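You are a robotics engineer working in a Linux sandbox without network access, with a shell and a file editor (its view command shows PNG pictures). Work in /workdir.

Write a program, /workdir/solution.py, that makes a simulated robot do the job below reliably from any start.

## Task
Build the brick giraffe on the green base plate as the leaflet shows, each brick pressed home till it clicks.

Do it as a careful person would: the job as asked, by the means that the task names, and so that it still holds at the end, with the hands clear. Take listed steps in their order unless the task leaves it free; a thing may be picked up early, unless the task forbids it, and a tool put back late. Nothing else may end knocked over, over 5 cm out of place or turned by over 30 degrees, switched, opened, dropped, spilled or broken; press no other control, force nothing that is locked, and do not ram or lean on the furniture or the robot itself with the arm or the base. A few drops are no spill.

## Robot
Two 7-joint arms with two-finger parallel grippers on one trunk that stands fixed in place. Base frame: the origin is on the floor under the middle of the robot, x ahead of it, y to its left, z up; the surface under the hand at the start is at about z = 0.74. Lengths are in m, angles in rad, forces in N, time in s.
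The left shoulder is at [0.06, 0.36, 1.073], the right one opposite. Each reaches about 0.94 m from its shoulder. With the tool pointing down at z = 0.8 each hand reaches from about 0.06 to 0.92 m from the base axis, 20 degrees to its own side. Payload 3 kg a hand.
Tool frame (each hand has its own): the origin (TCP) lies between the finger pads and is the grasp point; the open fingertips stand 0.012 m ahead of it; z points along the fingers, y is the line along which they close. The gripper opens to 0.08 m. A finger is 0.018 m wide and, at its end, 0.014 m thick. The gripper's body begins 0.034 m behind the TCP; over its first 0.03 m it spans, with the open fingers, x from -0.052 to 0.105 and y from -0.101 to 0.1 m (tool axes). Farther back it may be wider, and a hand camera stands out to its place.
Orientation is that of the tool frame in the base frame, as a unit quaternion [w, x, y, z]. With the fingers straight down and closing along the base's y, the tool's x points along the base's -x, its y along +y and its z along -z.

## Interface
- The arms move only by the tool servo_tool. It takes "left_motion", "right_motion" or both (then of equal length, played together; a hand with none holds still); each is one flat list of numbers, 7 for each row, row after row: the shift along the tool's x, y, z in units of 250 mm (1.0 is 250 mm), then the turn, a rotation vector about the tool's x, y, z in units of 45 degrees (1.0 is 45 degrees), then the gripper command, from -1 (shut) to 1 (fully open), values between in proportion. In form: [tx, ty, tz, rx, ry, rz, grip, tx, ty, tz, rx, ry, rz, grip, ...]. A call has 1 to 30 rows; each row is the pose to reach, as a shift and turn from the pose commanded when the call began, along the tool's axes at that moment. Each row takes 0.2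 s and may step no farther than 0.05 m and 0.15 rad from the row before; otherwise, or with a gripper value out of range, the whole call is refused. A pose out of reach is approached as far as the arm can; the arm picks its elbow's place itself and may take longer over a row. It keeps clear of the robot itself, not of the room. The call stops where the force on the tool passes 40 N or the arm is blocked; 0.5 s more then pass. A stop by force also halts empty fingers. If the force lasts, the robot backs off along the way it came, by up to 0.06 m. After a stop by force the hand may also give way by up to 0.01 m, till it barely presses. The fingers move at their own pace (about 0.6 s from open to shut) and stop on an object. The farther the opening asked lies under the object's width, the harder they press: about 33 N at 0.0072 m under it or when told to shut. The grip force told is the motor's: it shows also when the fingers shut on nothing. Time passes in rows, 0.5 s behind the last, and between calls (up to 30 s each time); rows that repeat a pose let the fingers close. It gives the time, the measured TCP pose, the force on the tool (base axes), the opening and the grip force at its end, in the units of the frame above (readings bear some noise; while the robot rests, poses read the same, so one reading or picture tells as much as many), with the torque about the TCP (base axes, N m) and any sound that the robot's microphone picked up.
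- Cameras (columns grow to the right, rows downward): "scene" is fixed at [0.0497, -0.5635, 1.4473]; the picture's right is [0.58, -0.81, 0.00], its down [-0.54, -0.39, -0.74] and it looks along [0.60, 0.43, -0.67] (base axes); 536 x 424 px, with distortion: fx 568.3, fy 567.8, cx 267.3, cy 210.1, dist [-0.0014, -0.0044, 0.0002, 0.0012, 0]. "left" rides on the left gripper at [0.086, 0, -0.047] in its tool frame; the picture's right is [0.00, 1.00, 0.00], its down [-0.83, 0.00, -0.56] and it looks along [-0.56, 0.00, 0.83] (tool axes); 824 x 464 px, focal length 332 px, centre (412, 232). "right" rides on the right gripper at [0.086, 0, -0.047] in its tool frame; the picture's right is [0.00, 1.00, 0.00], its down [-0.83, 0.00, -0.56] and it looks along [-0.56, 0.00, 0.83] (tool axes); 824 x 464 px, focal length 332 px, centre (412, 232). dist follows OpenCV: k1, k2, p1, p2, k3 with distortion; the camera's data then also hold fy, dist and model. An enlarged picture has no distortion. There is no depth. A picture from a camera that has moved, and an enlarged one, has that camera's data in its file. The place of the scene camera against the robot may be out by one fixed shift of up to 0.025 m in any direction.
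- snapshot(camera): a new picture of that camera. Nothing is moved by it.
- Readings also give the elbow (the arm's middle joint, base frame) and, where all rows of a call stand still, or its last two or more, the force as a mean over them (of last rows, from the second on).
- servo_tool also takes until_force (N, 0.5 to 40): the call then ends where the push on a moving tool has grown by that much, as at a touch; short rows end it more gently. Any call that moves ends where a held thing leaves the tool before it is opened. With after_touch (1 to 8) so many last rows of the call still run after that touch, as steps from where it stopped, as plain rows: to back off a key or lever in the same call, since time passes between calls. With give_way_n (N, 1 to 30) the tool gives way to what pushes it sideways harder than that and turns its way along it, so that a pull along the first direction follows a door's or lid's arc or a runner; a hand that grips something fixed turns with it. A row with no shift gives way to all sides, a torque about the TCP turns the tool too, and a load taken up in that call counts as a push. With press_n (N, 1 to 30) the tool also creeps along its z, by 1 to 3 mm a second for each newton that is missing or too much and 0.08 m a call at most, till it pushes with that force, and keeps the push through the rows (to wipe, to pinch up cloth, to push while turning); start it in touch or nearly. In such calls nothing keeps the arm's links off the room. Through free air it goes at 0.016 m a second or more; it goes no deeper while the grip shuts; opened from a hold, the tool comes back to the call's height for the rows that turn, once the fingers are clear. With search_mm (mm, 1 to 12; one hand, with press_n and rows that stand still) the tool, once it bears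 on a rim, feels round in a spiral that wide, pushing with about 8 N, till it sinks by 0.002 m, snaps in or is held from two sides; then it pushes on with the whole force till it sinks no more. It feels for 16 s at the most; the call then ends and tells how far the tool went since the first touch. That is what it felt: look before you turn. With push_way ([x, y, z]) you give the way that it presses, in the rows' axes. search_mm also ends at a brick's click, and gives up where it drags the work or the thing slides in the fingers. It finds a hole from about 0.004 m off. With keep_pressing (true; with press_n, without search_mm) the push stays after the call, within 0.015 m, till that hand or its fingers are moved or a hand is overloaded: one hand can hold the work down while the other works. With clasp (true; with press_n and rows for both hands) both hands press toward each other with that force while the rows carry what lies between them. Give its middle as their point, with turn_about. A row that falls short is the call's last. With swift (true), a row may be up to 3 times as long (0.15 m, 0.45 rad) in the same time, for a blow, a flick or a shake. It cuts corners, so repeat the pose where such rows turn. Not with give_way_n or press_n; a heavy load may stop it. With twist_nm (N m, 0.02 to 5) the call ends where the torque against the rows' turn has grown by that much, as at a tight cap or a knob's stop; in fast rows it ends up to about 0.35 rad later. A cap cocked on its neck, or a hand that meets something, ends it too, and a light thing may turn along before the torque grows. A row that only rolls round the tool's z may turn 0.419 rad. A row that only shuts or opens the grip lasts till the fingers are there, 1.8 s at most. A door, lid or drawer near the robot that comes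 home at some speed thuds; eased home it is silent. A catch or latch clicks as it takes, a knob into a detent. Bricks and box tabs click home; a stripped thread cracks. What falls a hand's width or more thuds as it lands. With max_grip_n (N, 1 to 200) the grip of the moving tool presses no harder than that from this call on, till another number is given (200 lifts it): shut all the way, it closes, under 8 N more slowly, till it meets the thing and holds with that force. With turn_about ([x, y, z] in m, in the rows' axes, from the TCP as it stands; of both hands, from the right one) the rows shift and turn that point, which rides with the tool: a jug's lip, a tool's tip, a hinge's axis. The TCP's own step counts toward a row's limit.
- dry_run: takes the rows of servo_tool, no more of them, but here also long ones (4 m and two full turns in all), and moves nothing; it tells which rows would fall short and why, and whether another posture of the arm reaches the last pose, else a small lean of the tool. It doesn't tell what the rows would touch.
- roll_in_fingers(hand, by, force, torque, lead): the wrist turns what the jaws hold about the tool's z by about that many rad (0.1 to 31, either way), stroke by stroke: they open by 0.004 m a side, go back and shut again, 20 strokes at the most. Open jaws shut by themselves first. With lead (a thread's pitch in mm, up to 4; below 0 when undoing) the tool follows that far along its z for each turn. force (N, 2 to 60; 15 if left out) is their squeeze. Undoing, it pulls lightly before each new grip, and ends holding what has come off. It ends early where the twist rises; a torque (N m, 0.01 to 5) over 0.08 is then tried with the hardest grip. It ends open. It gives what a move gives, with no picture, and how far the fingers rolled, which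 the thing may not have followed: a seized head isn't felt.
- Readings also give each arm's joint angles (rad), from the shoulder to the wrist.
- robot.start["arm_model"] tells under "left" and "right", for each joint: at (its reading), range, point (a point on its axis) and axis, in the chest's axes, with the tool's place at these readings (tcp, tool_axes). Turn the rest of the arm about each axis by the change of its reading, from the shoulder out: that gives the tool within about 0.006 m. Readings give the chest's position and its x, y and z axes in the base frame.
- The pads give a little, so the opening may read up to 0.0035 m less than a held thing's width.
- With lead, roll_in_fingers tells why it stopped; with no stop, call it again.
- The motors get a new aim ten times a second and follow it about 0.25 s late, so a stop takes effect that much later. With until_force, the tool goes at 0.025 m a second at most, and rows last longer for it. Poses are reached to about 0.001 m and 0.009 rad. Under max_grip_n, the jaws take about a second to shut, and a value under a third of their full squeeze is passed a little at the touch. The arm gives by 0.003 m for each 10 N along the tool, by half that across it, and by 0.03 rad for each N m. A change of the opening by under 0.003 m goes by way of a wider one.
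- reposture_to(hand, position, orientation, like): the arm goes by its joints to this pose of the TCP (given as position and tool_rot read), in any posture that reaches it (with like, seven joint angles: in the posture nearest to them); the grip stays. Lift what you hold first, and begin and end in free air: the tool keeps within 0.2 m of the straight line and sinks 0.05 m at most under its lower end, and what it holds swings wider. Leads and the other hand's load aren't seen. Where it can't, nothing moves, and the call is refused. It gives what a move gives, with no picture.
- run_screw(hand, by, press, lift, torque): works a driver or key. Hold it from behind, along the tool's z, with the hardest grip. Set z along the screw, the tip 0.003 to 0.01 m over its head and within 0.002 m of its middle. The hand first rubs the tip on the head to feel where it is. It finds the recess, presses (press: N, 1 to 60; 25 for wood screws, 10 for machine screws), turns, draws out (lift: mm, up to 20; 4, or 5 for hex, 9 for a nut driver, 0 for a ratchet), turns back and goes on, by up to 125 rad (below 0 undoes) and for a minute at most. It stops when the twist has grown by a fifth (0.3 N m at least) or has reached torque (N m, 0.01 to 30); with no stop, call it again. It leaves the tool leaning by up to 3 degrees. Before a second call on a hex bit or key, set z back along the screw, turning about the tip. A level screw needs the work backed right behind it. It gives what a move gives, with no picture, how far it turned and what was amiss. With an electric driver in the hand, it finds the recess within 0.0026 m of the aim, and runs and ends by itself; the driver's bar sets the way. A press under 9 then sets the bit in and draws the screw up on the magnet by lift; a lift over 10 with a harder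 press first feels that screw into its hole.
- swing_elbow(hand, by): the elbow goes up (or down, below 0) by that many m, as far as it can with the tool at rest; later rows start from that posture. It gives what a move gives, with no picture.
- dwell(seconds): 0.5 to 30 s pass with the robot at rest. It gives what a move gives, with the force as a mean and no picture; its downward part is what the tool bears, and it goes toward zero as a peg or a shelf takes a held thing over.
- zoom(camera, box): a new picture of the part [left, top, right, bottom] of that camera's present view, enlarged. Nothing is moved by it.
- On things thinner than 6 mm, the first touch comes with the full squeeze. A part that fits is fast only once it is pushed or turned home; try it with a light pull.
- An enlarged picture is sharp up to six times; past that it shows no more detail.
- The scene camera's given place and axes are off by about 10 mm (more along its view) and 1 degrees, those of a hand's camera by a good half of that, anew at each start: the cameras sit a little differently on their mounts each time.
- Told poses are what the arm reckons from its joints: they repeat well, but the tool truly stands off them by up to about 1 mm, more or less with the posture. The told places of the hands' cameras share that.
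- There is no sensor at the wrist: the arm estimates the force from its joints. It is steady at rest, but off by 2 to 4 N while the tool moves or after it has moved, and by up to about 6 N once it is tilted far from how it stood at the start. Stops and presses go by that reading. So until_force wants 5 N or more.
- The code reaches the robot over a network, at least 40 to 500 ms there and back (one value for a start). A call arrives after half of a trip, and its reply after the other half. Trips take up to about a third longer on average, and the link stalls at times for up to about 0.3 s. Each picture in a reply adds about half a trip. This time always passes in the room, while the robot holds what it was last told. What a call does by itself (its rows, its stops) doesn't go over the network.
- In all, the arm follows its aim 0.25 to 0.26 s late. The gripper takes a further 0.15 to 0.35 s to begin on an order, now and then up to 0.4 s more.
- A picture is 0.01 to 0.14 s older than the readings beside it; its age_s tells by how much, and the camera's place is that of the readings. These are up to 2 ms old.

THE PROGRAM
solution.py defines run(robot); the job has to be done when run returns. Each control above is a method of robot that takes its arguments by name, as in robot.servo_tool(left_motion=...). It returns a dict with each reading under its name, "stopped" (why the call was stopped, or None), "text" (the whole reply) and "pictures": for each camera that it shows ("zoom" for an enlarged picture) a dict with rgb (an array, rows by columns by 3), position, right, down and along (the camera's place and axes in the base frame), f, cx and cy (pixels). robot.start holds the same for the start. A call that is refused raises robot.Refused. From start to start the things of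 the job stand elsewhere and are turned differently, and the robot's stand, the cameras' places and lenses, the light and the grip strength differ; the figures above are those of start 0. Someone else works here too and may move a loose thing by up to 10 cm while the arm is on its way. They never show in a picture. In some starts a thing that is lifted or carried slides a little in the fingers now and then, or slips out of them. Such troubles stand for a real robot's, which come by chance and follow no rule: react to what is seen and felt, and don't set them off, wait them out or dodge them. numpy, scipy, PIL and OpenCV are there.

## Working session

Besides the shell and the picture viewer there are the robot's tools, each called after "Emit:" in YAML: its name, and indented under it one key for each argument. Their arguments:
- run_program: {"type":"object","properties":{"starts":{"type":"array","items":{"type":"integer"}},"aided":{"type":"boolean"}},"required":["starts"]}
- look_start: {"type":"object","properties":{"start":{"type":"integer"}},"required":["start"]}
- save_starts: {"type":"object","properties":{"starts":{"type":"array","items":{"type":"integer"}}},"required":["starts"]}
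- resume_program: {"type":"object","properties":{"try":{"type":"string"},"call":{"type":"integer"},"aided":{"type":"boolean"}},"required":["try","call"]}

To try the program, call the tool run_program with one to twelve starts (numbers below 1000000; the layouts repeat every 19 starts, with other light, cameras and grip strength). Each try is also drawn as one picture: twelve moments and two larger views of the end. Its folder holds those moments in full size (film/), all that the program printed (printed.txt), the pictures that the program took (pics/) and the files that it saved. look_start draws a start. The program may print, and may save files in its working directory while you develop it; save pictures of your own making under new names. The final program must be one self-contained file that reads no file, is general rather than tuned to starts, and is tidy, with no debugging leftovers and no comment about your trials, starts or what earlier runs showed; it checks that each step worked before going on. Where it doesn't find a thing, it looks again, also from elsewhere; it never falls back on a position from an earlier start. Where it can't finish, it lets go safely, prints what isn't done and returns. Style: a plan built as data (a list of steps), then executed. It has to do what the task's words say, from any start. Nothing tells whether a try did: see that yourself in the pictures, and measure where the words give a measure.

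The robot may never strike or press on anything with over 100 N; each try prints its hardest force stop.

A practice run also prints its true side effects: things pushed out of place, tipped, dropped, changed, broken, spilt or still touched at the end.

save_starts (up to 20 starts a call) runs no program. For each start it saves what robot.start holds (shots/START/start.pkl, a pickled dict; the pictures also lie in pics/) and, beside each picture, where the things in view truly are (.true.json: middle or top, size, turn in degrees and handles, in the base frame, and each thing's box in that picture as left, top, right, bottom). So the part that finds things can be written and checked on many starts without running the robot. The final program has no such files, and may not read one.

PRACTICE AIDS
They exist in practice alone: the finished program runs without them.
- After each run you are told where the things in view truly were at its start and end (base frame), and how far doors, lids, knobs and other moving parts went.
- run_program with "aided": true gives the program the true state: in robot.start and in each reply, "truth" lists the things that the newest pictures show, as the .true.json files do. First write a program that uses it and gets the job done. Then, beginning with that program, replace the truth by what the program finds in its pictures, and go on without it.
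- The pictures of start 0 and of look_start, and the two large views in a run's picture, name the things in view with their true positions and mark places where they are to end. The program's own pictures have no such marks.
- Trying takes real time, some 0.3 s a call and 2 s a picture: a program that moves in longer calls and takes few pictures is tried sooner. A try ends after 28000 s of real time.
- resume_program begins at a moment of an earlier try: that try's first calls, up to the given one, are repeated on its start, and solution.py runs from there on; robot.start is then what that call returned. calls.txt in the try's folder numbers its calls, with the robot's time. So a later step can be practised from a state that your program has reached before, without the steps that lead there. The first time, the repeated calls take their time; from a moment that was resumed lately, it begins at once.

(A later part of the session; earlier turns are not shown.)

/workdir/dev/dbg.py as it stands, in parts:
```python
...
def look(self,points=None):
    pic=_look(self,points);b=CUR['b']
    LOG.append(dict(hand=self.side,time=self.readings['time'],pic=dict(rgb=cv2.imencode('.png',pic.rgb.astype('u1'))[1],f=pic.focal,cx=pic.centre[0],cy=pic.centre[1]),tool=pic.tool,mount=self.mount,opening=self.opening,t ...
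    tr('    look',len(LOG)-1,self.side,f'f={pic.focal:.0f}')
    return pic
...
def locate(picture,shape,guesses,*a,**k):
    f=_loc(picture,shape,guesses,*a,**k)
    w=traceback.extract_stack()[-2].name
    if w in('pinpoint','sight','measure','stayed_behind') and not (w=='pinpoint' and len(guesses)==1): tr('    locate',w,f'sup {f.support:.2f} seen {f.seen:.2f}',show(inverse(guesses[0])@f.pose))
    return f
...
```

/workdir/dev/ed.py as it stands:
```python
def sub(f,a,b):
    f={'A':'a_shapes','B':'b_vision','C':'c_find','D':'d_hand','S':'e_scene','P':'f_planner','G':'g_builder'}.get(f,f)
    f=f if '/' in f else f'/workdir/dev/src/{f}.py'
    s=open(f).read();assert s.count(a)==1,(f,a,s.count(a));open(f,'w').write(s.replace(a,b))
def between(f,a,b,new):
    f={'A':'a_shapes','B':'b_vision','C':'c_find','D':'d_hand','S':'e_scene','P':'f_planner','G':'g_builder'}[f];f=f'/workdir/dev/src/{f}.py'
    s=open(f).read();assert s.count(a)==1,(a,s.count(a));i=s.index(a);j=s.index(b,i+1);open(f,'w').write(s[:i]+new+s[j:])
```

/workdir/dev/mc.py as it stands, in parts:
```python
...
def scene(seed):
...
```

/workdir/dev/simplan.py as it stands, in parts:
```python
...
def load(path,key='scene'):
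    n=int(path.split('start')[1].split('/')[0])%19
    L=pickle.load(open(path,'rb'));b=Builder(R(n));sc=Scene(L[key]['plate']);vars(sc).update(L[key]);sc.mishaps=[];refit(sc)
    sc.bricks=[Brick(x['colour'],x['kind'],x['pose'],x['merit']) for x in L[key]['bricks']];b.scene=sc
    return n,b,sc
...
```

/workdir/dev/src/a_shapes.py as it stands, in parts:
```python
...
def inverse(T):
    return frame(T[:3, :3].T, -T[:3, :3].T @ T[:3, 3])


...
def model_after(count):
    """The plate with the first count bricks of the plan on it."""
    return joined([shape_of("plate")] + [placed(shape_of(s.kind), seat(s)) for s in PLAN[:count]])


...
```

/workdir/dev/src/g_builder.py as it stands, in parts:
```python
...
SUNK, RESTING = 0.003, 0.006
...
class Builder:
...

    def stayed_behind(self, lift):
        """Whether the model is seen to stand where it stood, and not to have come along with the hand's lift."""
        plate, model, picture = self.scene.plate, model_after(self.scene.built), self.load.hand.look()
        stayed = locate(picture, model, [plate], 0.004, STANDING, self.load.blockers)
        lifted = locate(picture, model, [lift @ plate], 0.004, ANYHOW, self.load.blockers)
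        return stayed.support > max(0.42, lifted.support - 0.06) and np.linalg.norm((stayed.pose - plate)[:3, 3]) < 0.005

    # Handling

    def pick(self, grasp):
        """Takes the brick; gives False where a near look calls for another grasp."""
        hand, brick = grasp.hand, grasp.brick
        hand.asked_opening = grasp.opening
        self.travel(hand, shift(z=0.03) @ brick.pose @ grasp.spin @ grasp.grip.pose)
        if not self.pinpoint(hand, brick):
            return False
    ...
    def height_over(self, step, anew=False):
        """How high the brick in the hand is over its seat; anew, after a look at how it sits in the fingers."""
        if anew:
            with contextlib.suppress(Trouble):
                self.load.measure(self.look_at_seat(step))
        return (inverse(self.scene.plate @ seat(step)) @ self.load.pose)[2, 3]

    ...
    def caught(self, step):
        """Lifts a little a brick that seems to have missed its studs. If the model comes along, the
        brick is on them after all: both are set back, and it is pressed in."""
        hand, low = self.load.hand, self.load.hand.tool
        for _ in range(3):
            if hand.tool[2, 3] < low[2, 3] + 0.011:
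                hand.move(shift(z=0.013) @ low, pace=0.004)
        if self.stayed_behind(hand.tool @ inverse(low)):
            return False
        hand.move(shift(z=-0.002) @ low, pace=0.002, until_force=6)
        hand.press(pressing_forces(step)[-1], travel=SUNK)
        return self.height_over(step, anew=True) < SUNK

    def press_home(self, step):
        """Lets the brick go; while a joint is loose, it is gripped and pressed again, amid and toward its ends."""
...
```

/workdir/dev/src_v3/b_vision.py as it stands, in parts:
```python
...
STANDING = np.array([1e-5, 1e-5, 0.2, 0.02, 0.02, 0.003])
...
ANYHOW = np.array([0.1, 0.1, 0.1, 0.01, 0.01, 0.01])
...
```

```bash
cd /workdir && grep -E "mount|carry_out|-> lower|-> set_on|-> sight|HEARD" runs/016_start16/trace.txt | sed 's/  */ /g; s/tilt/t/g' | cut -c1-190 | awk '/carry_out ======== 4 /{p=1} /carry_out ======== 8 /{p=0} /carry_out ======== 17 /{p=1} /mount/{print} p' | head -130
```

```text
 31.1 mount 4 [ 87.8 2.3 -48. ] r[-26.8 -27. 87.2] plate [568.5 134.7 749. ] r[0. 0. 3.3] 0.47
 31.1 mount 4 [ 87.8 2.3 -48. ] r[-26.8 -27. 87.2] plate [568.5 134.7 749. ] r[0. 0. 3.3] 0.47
 61.9 mount 4 [ 81. 4.1 -47.4] r[-27.3 -26.5 86.8] plate [568.9 134.2 749. ] r[0. 0. 3.3] 0.62
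 61.9 mount 4 [ 81. 4.1 -47.4] r[-27.3 -26.5 86.8] plate [568.9 134.2 749. ] r[0. 0. 3.3] 0.62
 403.0 carry_out ======== 4 yellow 2x2
 412.9 -> sight plate [571.6 134.5 749.2] h2.9 t0.0 grip [ 0.2 -0.5 18.2] h90.1 t0.0
 417.8 -> lower rel [ 0.9 -0.3 4. ] r[-0. 0.1 0.2]
 420.0 -> set_on False rel [ 0.6 -0.4 4. ] r[0.3 0.1 0.2]
 427.8 -> sight plate [571.5 134.6 749.3] h2.8 t0.0 grip [ 0.2 -0.4 18.1] h90.1 t0.0
 432.9 -> lower rel [-0.2 0.1 2.9] r[ 0.1 0.1 -0.1]
 435.1 play r 8 {'press_n': 20} [587.6 135.2 793.1] h92.8 t0.2 err [ 0. 0.1 -3. ] F [-6.9 -3. 20.6] op 0.0308 g 39.8 HEARD click
 435.1 -> set_on True rel [-0.1 0.2 -0.1] r[ 0.1 -0.1 -0.1]
 448.0 carry_out ======== 5 yellow 2x2
 460.2 -> sight plate [572. 134.1 748.9] h2.7 t0.0 grip [-0.3 0.1 18.4] h-179.9 t0.4
 464.9 -> lower rel [0.4 0.2 4.4] r[ 0.3 0.1 -0.1]
 467.1 -> set_on False rel [0.5 0.2 4.2] r[ 0.1 -0. 0. ]
 474.5 -> sight plate [569.6 133.6 749.1] h2.5 t0.0 grip [-0.3 0.1 18.4] h-179.9 t0.5
 479.2 -> lower rel [0.4 0.5 4.1] r[ 0. -0.1 -0.2]
 481.5 -> set_on False rel [0.5 0.6 4. ] r[-0.1 -0.1 -0.1]
 489.0 -> sight plate [565.4 133.9 749.2] h2.3 t0.0 grip [-0.3 0.1 18.4] h-179.9 t0.6
 493.7 -> lower rel [0.9 0.4 3.9] r[-0. 0. 0.]
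 495.9 -> set_on False rel [1. 0.5 3.8] r[ 0.1 -0.1 0.1]
 503.4 -> sight plate [563. 133.3 749.1] h2.2 t0.0 grip [-0.3 0.1 18.4] h-179.9 t0.6
 508.2 -> lower rel [-0.9 0.4 3.1] r[-0.1 0.1 0.1]
 510.4 play r 8 {'press_n': 20} [514.1 132. 812.5] h-177.7 t0.8 err [ 0.2 0. -3.1] F [-3. -4.3 21.6] op 0.0308 g 40.1 HEARD click
 510.4 -> set_on True rel [-0.5 0.5 -0. ] r[ 0.1 -0.3 -0. ]
 512.6 carry_out ======== 6 yellow 2x2
 522.4 -> sight plate [562.7 133.6 749.3] h2.2 t0.0 grip [-0.5 0.1 18.6] h-179.7 t0.4
 527.4 -> lower rel [1. 0.3 3.9] r[-0.1 -0.1 -0.4]
 529.6 -> set_on False rel [1. 0.3 3.8] r[-0.1 -0.1 -0.4]
 538.0 -> sight plate [562.9 132.2 749.4] h2.1 t0.0 grip [-0.6 0.1 18.6] h-179.8 t0.4
 543.0 -> lower rel [-0.1 1. 4. ] r[-0.2 -0.2 0.4]
 545.2 -> set_on False rel [0. 1.1 3.9] r[-0.3 -0.4 0.2]
 553.6 -> sight plate [564.5 132.1 748.9] h2.8 t0.0 grip [-0.6 0.1 18.6] h-179.7 t0.4
 558.5 -> lower rel [1.4 0.2 4.3] r[-0.1 0.3 0.2]
 560.7 -> set_on False rel [ 1. -0. 4.3] r[0. 0.1 0.2]
 569.1 -> sight plate [568.6 132.2 749.1] h3.2 t0.0 grip [-0.6 0.1 18.6] h-179.8 t0.4
 574.0 -> lower rel [-0.5 0.3 3.3] r[-0.1 -0.2 0.2]
 576.2 play r 8 {'press_n': 20} [583.3 133.5 812.6] h-176.3 t0.6 err [-0.2 -0.1 -3.4] F [-4.7 -4.6 20.7] op 0.0308 g 40.3 HEARD click
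 576.2 -> set_on True rel [-0.6 0.3 -0.1] r[-0. -0.3 0.2]
 578.7 carry_out ======== 7 yellow 2x6
 595.2 -> sight plate [569. 131.8 749.3] h3.3 t0.0 grip [ 0.2 0. 18.5] h-179.8 t0.2
 600.3 -> lower rel [0.1 0.2 3.2] r[-0.1 -0.1 0.1]
 602.5 play l 8 {'press_n': 30} [553.3 130.9 831.9] h-176.4 t0.2 err [ 0.1 -0.2 -3.3] F [-0.3 -0.5 30.3] op 0.0308 g 40.2 HEARD click
 602.5 -> set_on True rel [ 0.3 -0.1 -0.1] r[-0.2 -0.3 0.1]
 852.7 carry_out ======== 17 yellow 2x3 slope
 873.2 -> sight plate [568.5 131.2 750.2] h4.3 t0.0 grip [-0.2 0.1 17.6] h-179.5 t0.5
 878.1 -> lower rel [ 0.6 -0.7 3.6] r[ 0.1 -0.4 0.2]
 880.4 -> set_on False rel [ 0.8 -0.7 3.1] r[-0.3 -0.7 0.1]
 895.2 -> sight plate [570.2 131.3 749.8] h4.3 t0.0 grip [-0.2 0.1 17.6] h-179.4 t0.6
 900.2 -> lower rel [ 0.6 -0.4 3. ] r[-0.1 -0.2 -0. ]
 902.4 play l 8 {'press_n': 30} [594.4 133. 965.3] h-175.2 t0.4 err [ 0. 0.2 -3.7] F [-1.3 0.8 32.4] op 0.0308 g 40.2 HEARD click
 902.4 -> set_on True rel [ 0.7 -0.2 -0.7] r[-0.1 -0.6 -0. ]
 905.1 carry_out ======== 18 black horn
 916.6 -> sight plate [571. 130.9 749.3] h4.3 t0.0 grip [-0. 0.1 17.4] h179.9 t0.8
 921.5 -> lower rel [0.5 0.2 3.9] r[ 0. 0.4 -0.3]
 923.7 -> set_on False rel [ 0.4 -0. 4. ] r[-0.2 0.5 -0.4]
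 937.5 -> sight plate [571.1 131.1 749.4] h4.3 t0.0 grip [-0.5 0.1 17.1] h180.0 t0.3
 942.3 -> lower rel [ 0.5 -1.1 4.2] r[-0.2 0.2 -0. ]
 944.5 -> set_on False rel [ 0.4 -1.3 4.1] r[-0.3 -0.3 0.1]
 958.2 -> sight plate [570.5 131. 749.4] h4.3 t0.0 grip [-0.3 0.1 17.2] h-179.9 t0.5
 963.1 -> lower rel [1.4 0.2 4.1] r[ 0. 0.2 -0. ]
 965.3 -> set_on False rel [1. 0.1 4. ] r[-0.1 0.1 -0.1]
 978.9 -> sight plate [570.4 131. 749.6] h4.4 t0.0 grip [-0.5 0.1 17.1] h-179.9 t0.4
 983.9 -> lower rel [-1.1 -0.2 4.1] r[ 0.1 0.2 -0.1]
 986.1 -> set_on False rel [-1. -0. 3.8] r[-0. -0.5 0.3]
 999.7 -> sight plate [570.5 130.9 749.2] h4.4 t0.0 grip [-0.5 0.1 17.1] h-179.8 t0.4
 1004.5 -> lower rel [0.5 1. 4.6] r[-0.2 0.3 -0.2]
 1006.8 -> set_on False rel [-0.5 0.9 3.8] r[-0.2 -0.9 -0.4]
 1020.1 -> sight plate [570.4 130.8 749.6] h4.3 t0.0 grip [-0.5 0.1 17.1] h-179.7 t0.3
 1024.7 -> lower rel [ 0.5 -0.9 3.9] r[0. 0.3 0.2]
 1026.9 -> set_on False rel [ 0.1 -0.8 3.8] r[-0.3 -0.1 0.2]
 1040.4 -> sight plate [570.2 130.8 749.5] h4.3 t0.0 grip [-0.4 0.1 17.2] h-179.6 t0.5
 1045.2 -> lower rel [1.3 0.3 4.3] r[-0.2 0.1 0.1]
 1047.5 -> set_on False rel [1. 0.2 4.2] r[-0.2 0. 0.1]
 1061.2 -> sight plate [570.1 130.6 749.5] h4.3 t0.0 grip [-0.5 0.1 17.1] h-179.5 t0.4
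 1066.0 -> lower rel [-0.1 -1.5 4.2] r[-0.2 0.2 0. ]
 1068.2 -> set_on False rel [-0.3 -1.6 3.9] r[-0.2 -0. -0.1]
 1081.7 -> sight plate [570.1 130.9 749.5] h4.3 t0.0 grip [-0.4 0.1 17.2] h-179.5 t0.4
 1086.6 -> lower rel [ 1. -0.6 3.9] r[-0.3 -0.2 -0. ]
 1088.8 -> set_on False rel [ 1.3 -0.9 4.1] r[-0.5 -0.2 -0. ]
 1100.6 -> sight plate [570.3 131. 749.5] h4.4 t0.0 grip [-0.3 0.1 17.2] h-179.4 t0.5
 1105.2 -> lower rel [-0.5 0.4 3.8] r[-0.1 0.2 -0.2]
 1107.4 play l 8 {'press_n': 10} [577.6 124.1 984.4] h-174.7 t0.5 err [-0.4 0. -4. ] F [ 1. -1.4 9.1] op 0.0148 g 39.8 HEARD click
 1107.4 -> set_on True rel [-0.9 0.4 -0.2] r[-0.1 0.1 0.3]
 1109.0 play l 5 [576.9 125.3 991.7] h-174.7 t0.7 err [-0.7 1.2 -5.7] F [-0.3 -1.4 -0.7] op 0.0148 g 40.6 HEARD pop
 1120.1 play l 8 {'press_n': 16} [579.2 123.2 984.5] h-174.8 t0.6 err [ 0.3 -0.8 -1.4] F [ 2.9 -4.6 12.8] op 0.0148 g 40.1 HEARD click
 1122.8 carry_out ======== 19 black horn
 1134.2 -> sight plate [572.1 129.9 750. ] h3.3 t0.0 grip [-0.2 -0.5 17. ] h-89.8 t0.7
 1139.8 play l 7 {'until_force': 6} [580.1 137.7 984.5] h-86.8 t0.7 err [ 0.6 -0.1 1.2] F [ 2.4 -2.9 1.9] op 0.0148 g 39.8 STOP stopped in row 7 (left hand): the force on the tool changed by
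 1139.8 -> lower rel [ 0.7 -0.2 -0.3] r[-0.2 -0.2 -0.2]
 1142.0 -> set_on True rel [-0.2 0.6 -0.4] r[-0.2 -0.6 -0.2]
 1143.6 play l 5 [578.6 138.6 992.3] h-86.7 t0.7 err [-0.5 0.2 -5.1] F [ 0.8 -1.4 -2.5] op 0.0148 g 40.1 HEARD pop
 1154.6 play l 8 {'press_n': 16} [580. 140.2 985. ] h-86.7 t1.3 err [ 0.9 1.3 -1.7] F [ 0.9 1.1 14. ] op 0.0148 g 40.2 HEARD pop, pop, pop, click
 1157.4 play l 4 [ 578.3 139.5 1021.9] h-86.7 t0.9 err [-1.7 -0.7 -8.1] F [ 2.3 -0.5 2.2] op 0.0277 g 0.0 HEARD pop
 1163.3 play l 8 {'press_n': 16} [579.4 138.9 985.1] h-86.6 t0.6 err [-0.3 0.6 -0.3] F [ 3.1 0.4 15. ] op 0.0148 g 40.1 HEARD click, click
 1169.3 play l 1 [579.7 138.4 985.7] h-86.6 t0.1 err [ 0.1 0.1 -0.1] F [ 1.7 -2.3 2.9] op 0.0144 g 40.0 HEARD pop
 1171.5 play l 8 {'press_n': 16} [579.6 139.1 985.4] h-86.6 t0.7 err [-0.1 0.7 -0.3] F [ 1.3 -0.2 14.6] op 0.0148 g 39.8 HEARD click, click, click
```

```bash
cd /workdir && awk '$1>=905 && $1<=1030' runs/016_start16/trace.txt | grep -v -e " look " -e "locate" | sed 's/  */ /g; s/tilt/t/g' | cut -c1-150 | head -90
```

```text
 905.1 play l 4 [590.9 133.7 993.5] h-175.2 t0.4 err [ -3.5 0.7 -16.8] F [ 0.5 -1.8 0. ] op 0.0437 g 0.0 
 905.1 -> press_home loose 0
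 905.1 carry_out ======== 18 black horn
 905.1 pick left black horn [705.1 388.1 749. ] h0.0 t0.0 up 1.00 grip [ 0. 0. 18.5] h180.0 t0.0 open 0.030 cost 0.33
 909.4 play l 17 [706.3 388.8 798.2] h-150.2 t0.0 err [1.2 0.7 0.7] F [ 1.3 -1.9 0.8] op 0.0299 g 0.1 
 911.9 play l 5 {'until_force': 9} [704.9 387.3 766.7] h-153.4 t0.0 err [-0. -0.5 -0.8] F [ 0.8 0. -0.6] op 0.0299 g 0.1 
 913.1 play l 1 [704.9 387.3 766.7] h-153.5 t0.0 err [0. 0. 0.] F [ 0.9 -0.4 -0.6] op 0.0148 g 39.5 
 916.6 play l 14 [ 579.2 122.8 1026. ] h-175.6 t0.2 err [ 0.7 -0.6 0.7] F [-0.6 -1.2 0.7] op 0.0148 g 40.0 
 916.6 sight 
 916.6 -> sight plate [571. 130.9 749.3] h4.3 t0.0 grip [-0. 0.1 17.4] h179.9 t0.8
 916.6 set_on 
 916.6 lower 
 919.5 play l 4 {'until_force': 9} [579. 123.4 993.6] h-175.6 t0.6 err [-0.5 -0.2 0. ] F [ 1.6 -2. 2.4] op 0.0148 g 40.1 
 921.5 play l 7 {'until_force': 6} [580.1 123.8 988.5] h-176.1 t1.2 err [0.6 0.2 5.4] F [ 0.7 -1.6 1.5] op 0.0148 g 40.1 STOP stopped in row 7 (left h
 921.5 -> lower rel [0.5 0.2 3.9] r[ 0. 0.4 -0.3]
 923.7 play l 8 {'press_n': 10} [579.8 123.6 988.4] h-176.1 t0.8 err [-0.3 -0.2 -0.1] F [ 0.1 -1.4 10.2] op 0.0148 g 40.2 
 923.7 -> set_on False rel [ 0.4 -0. 4. ] r[-0.2 0.5 -0.4]
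 923.7 caught 
 925.7 play l 5 [579.1 124.1 996.8] h-176.1 t1.0 err [-0.7 0.5 -4.6] F [ 0.8 -2. -0.2] op 0.0148 g 40.0 
 926.9 play l 3 [ 580. 123.6 1001.4] h-176.1 t1.0 err [0.2 0. 0. ] F [ 0.4 -1.4 0.6] op 0.0148 g 39.9 
 926.9 -> caught False
 936.5 play l 4 [ 580. 123.7 1026.6] h-176.1 t1.0 err [0. 0.1 0.2] F [ 0.6 -0.6 -0.3] op 0.0148 g 40.0 
 937.5 play l 2 [ 579.6 124. 1023.9] h-175.6 t0.3 err [ 0.4 0.4 -0.5] F [ 0.1 -0.3 0.6] op 0.0148 g 40.2 
 937.5 sight 
 937.5 -> sight plate [571.1 131.1 749.4] h4.3 t0.0 grip [-0.5 0.1 17.1] h180.0 t0.3
 937.5 set_on 
 937.5 lower 
 940.4 play l 4 {'until_force': 9} [578.8 124.1 993.7] h-175.6 t0.5 err [-0.4 0.3 0.3] F [ 3.2 -3.3 -0.1] op 0.0148 g 39.7 
 942.3 play l 7 {'until_force': 6} [579.8 122.8 988.6] h-175.8 t0.4 err [ 0.6 -1. 5.7] F [ 2.8 -2.4 0.5] op 0.0148 g 39.8 STOP stopped in row 7 (left 
 942.3 -> lower rel [ 0.5 -1.1 4.2] r[-0.2 0.2 -0. ]
 944.5 play l 8 {'press_n': 10} [579.7 122.7 988.5] h-175.6 t0.0 err [-0.1 -0.1 -0.1] F [ 2.8 -2.4 9.7] op 0.0148 g 40.4 
 944.5 -> set_on False rel [ 0.4 -1.3 4.1] r[-0.3 -0.3 0.1]
 944.5 caught 
 946.4 play l 5 [578.6 123. 996.1] h-175.6 t0.3 err [-1.1 0.3 -5.4] F [ 2. -2.4 -0.3] op 0.0148 g 40.1 
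 947.6 play l 3 [ 580.1 123.6 1001.7] h-175.6 t0.4 err [0.4 0.9 0.2] F [ 1. -1.3 -0.2] op 0.0148 g 39.9 
 947.6 -> caught False
 957.2 play l 4 [ 579.5 123.6 1026.3] h-175.6 t0.4 err [-0.6 0. -0.4] F [ 1.5 -1.6 -0.1] op 0.0148 g 40.1 
 958.2 play l 2 [ 579.7 123.4 1024.4] h-175.6 t0.3 err [ 0.4 -0.4 -0. ] F [ 1.6 -1.4 1.3] op 0.0148 g 40.0 
 958.2 sight 
 958.2 -> sight plate [570.5 131. 749.4] h4.3 t0.0 grip [-0.3 0.1 17.2] h-179.9 t0.5
 958.2 set_on 
 958.2 lower 
 961.1 play l 4 {'until_force': 9} [579.6 123.4 993.6] h-175.6 t0.3 err [ 0.1 -0.3 0.2] F [ 0.6 -1.8 2.5] op 0.0148 g 40.2 
 963.1 play l 7 {'until_force': 6} [580.2 124. 988.5] h-175.6 t0.7 err [0.7 0.3 5.6] F [ 1. -1.5 2.8] op 0.0148 g 39.5 STOP stopped in row 7 (left han
 963.1 -> lower rel [1.4 0.2 4.1] r[ 0. 0.2 -0. ]
 965.3 play l 8 {'press_n': 10} [579.8 123.9 988.4] h-175.6 t0.5 err [-0.4 -0.1 -0.1] F [ 1. -1.3 10.6] op 0.0148 g 39.9 
 965.3 -> set_on False rel [1. 0.1 4. ] r[-0.1 0.1 -0.1]
 965.3 caught 
 967.2 play l 5 [579.3 124.2 996.5] h-175.8 t0.7 err [-0.5 0.3 -4.9] F [ 1.4 -1.4 0.6] op 0.0148 g 40.5 
 968.4 play l 3 [ 579.5 124.2 1001.8] h-175.6 t0.3 err [-0.3 0.3 0.4] F [ 1.8 -0.3 0.4] op 0.0148 g 39.1 
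 968.4 -> caught False
 977.9 play l 4 [ 579.4 123.9 1026.5] h-175.6 t0.3 err [-0.1 -0.3 -0.3] F [ 1.1 -0.8 0.1] op 0.0148 g 40.0 
 978.9 play l 2 [ 579.3 124.2 1024.6] h-175.6 t0.3 err [0.5 0.5 0.2] F [ 1.2 -1.1 1. ] op 0.0148 g 39.9 
 978.9 sight 
 978.9 -> sight plate [570.4 131. 749.6] h4.4 t0.0 grip [-0.5 0.1 17.1] h-179.9 t0.4
 978.9 set_on 
 978.9 lower 
 981.8 play l 4 {'until_force': 9} [577.3 123.4 992.9] h-175.6 t0.6 err [-0.4 -0.2 -0.5] F [ 2.7 -1.1 0.1] op 0.0148 g 40.3 
 983.9 play l 7 {'until_force': 6} [577.4 123.3 988.5] h-175.6 t0.6 err [-0.3 -0.3 5.6] F [ 1.2 -1.1 0.3] op 0.0148 g 39.8 STOP stopped in row 7 (left
 983.9 -> lower rel [-1.1 -0.2 4.1] r[ 0.1 0.2 -0.1]
 986.1 play l 8 {'press_n': 10} [577.4 123.6 988.3] h-175.2 t0.4 err [ 0. 0.3 -0.2] F [ 0.6 -2.5 8.5] op 0.0148 g 40.1 
 986.1 -> set_on False rel [-1. -0. 3.8] r[-0. -0.5 0.3]
 986.1 caught 
 988.0 play l 5 [576.9 123.5 996. ] h-175.2 t0.5 err [-0.5 -0.1 -5.3] F [ 0.6 -1. -1.3] op 0.0148 g 40.1 
 989.2 play l 3 [ 577.8 123.8 1001.5] h-175.2 t0.4 err [0.4 0.2 0.2] F [ 0.4 -1. -0.8] op 0.0148 g 40.4 
 989.2 -> caught False
 998.7 play l 4 [ 577.4 123.9 1026.6] h-175.2 t0.4 err [-0.4 0.1 0.1] F [ 0.3 1. -2. ] op 0.0148 g 39.7 
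 999.7 play l 2 [ 578.2 123.4 1024.4] h-175.6 t0.5 err [-0.4 -0.3 -0.1] F [ 0. 0.4 -0.8] op 0.0148 g 40.1 
 999.7 sight 
 999.7 -> sight plate [570.5 130.9 749.2] h4.4 t0.0 grip [-0.5 0.1 17.1] h-179.8 t0.4
 999.7 set_on 
 999.7 lower 
 1002.6 play l 4 {'until_force': 9} [578.9 124.2 992.9] h-175.2 t0.5 err [ 0.4 -0.1 -0.1] F [ 0.9 -1.9 1.5] op 0.0148 g 40.3 
 1004.5 play l 7 {'until_force': 6} [579.1 124.7 988.6] h-175.6 t0.5 err [0.6 0.4 6.1] F [ 0.3 -1.7 2.4] op 0.0148 g 40.0 STOP stopped in row 7 (left 
 1004.5 -> lower rel [0.5 1. 4.6] r[-0.2 0.3 -0.2]
 1006.8 play l 8 {'press_n': 10} [578.7 124.5 988.5] h-175.8 t0.4 err [-0.4 -0.2 -0.1] F [ 1.2 -0.9 9.9] op 0.0148 g 40.2 
 1006.8 -> set_on False rel [-0.5 0.9 3.8] r[-0.2 -0.9 -0.4]
 1006.8 caught 
 1008.7 play l 5 [578.4 124.5 997.7] h-175.6 t0.5 err [-0.3 0. -3.8] F [ 0.4 -1.7 -0.9] op 0.0148 g 40.6 
 1009.7 play l 2 [ 578.4 124.6 1001.7] h-175.6 t0.5 err [-0.3 0.1 0.2] F [ 1.3 -1.6 -1.3] op 0.0148 g 39.9 
 1009.7 -> caught False
 1019.1 play l 4 [ 578.1 124.6 1026.9] h-175.6 t0.5 err [-0.3 0. 0.2] F [ 0.2 -1.9 -0.3] op 0.0148 g 40.5 
 1020.1 play l 2 [ 580.3 123.6 1023.9] h-175.3 t0.9 err [ 0.8 -0. -0.8] F [ 0.3 -2.5 0.7] op 0.0148 g 39.9 
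 1020.1 sight 
 1020.1 -> sight plate [570.4 130.8 749.6] h4.3 t0.0 grip [-0.5 0.1 17.1] h-179.7 t0.3
 1020.1 set_on 
 1020.1 lower 
 1023.0 play l 4 {'until_force': 9} [578.1 123.1 993.8] h-175.6 t0.3 err [-0.4 0.4 0.3] F [-0.2 -2.1 0.3] op 0.0148 g 39.8 
 1024.7 play l 7 {'until_force': 6} [579.1 122.6 988.4] h-175.2 t0.6 err [ 0.6 -0.1 5.4] F [-1.6 -2.9 1.4] op 0.0148 g 39.7 STOP stopped in row 6 (lef
 1024.7 -> lower rel [ 0.5 -0.9 3.9] r[0. 0.3 0.2]
```

```bash
cd /workdir/dev && cp -r src src_v4 && cat > e.py <<'EOF'
from ed import *
between('G', '    def stayed_behind(self, lift):', '    # Handling', '''    def stayed_or_lifted(self, lift):
        """How well the model is seen to stand where it stood, and how well to have come along with the hand's lift."""
        plate, model, picture = self.scene.plate, model_after(self.scene.built), self.load.hand.look()
        stayed = locate(picture, model, [plate], 0.004, STANDING, self.load.blockers)
        lifted = locate(picture, model, [lift @ plate], 0.004, ANYHOW, self.load.blockers)
        return stayed.support * (np.linalg.norm((stayed.pose - plate)[:3, 3]) < 0.005), lifted.support

''')
sub('G', '''        if self.stayed_behind(hand.tool @ inverse(low)):
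            return False
''', '''        stayed, lifted = self.stayed_or_lifted(hand.tool @ inverse(low))
        if stayed > max(0.42, lifted - 0.06):
            return False
''')
sub('G', '''        return self.height_over(step, anew=True) < SUNK

    def press_home''', '''        return self.height_over(step, anew=True) < SUNK or lifted > 0.5

    def press_home''')
EOF
python3 e.py && sed -i 's/stayed_behind/stayed_or_lifted/' dbg.py && ./mk.sh && grep -n -A22 "def stayed_or_lifted" src/g_builder.py | head -14; cat ed.py
```

```text
1930 solution.py
232:    def stayed_or_lifted(self, lift):
233-        """How well the model is seen to stand where it stood, and how well to have come along with the hand's lift."""
234-        plate, model, picture = self.scene.plate, model_after(self.scene.built), self.load.hand.look()
235-        stayed = locate(picture, model, [plate], 0.004, STANDING, self.load.blockers)
236-        lifted = locate(picture, model, [lift @ plate], 0.004, ANYHOW, self.load.blockers)
237-        return stayed.support * (np.linalg.norm((stayed.pose - plate)[:3, 3]) < 0.005), lifted.support
238-
239-    # Handling
240-
241-    def pick(self, grasp):
242-        """Takes the brick; gives False where a near look calls for another grasp."""
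243-        hand, brick = grasp.hand, grasp.brick
244-        hand.asked_opening = grasp.opening
245-        self.travel(hand, shift(z=0.03) @ brick.pose @ grasp.spin @ grasp.grip.pose)
def sub(f,a,b):
    f={'A':'a_shapes','B':'b_vision','C':'c_find','D':'d_hand','S':'e_scene','P':'f_planner','G':'g_builder'}.get(f,f)
    f=f if '/' in f else f'/workdir/dev/src/{f}.py'
    s=open(f).read();assert s.count(a)==1,(f,a,s.count(a));open(f,'w').write(s.replace(a,b))
def between(f,a,b,new):
    f={'A':'a_shapes','B':'b_vision','C':'c_find','D':'d_hand','S':'e_scene','P':'f_planner','G':'g_builder'}[f];f=f'/workdir/dev/src/{f}.py'
    s=open(f).read();assert s.count(a)==1,(a,s.count(a));i=s.index(a);j=s.index(b,i+1);open(f,'w').write(s[:i]+new+s[j:])
```

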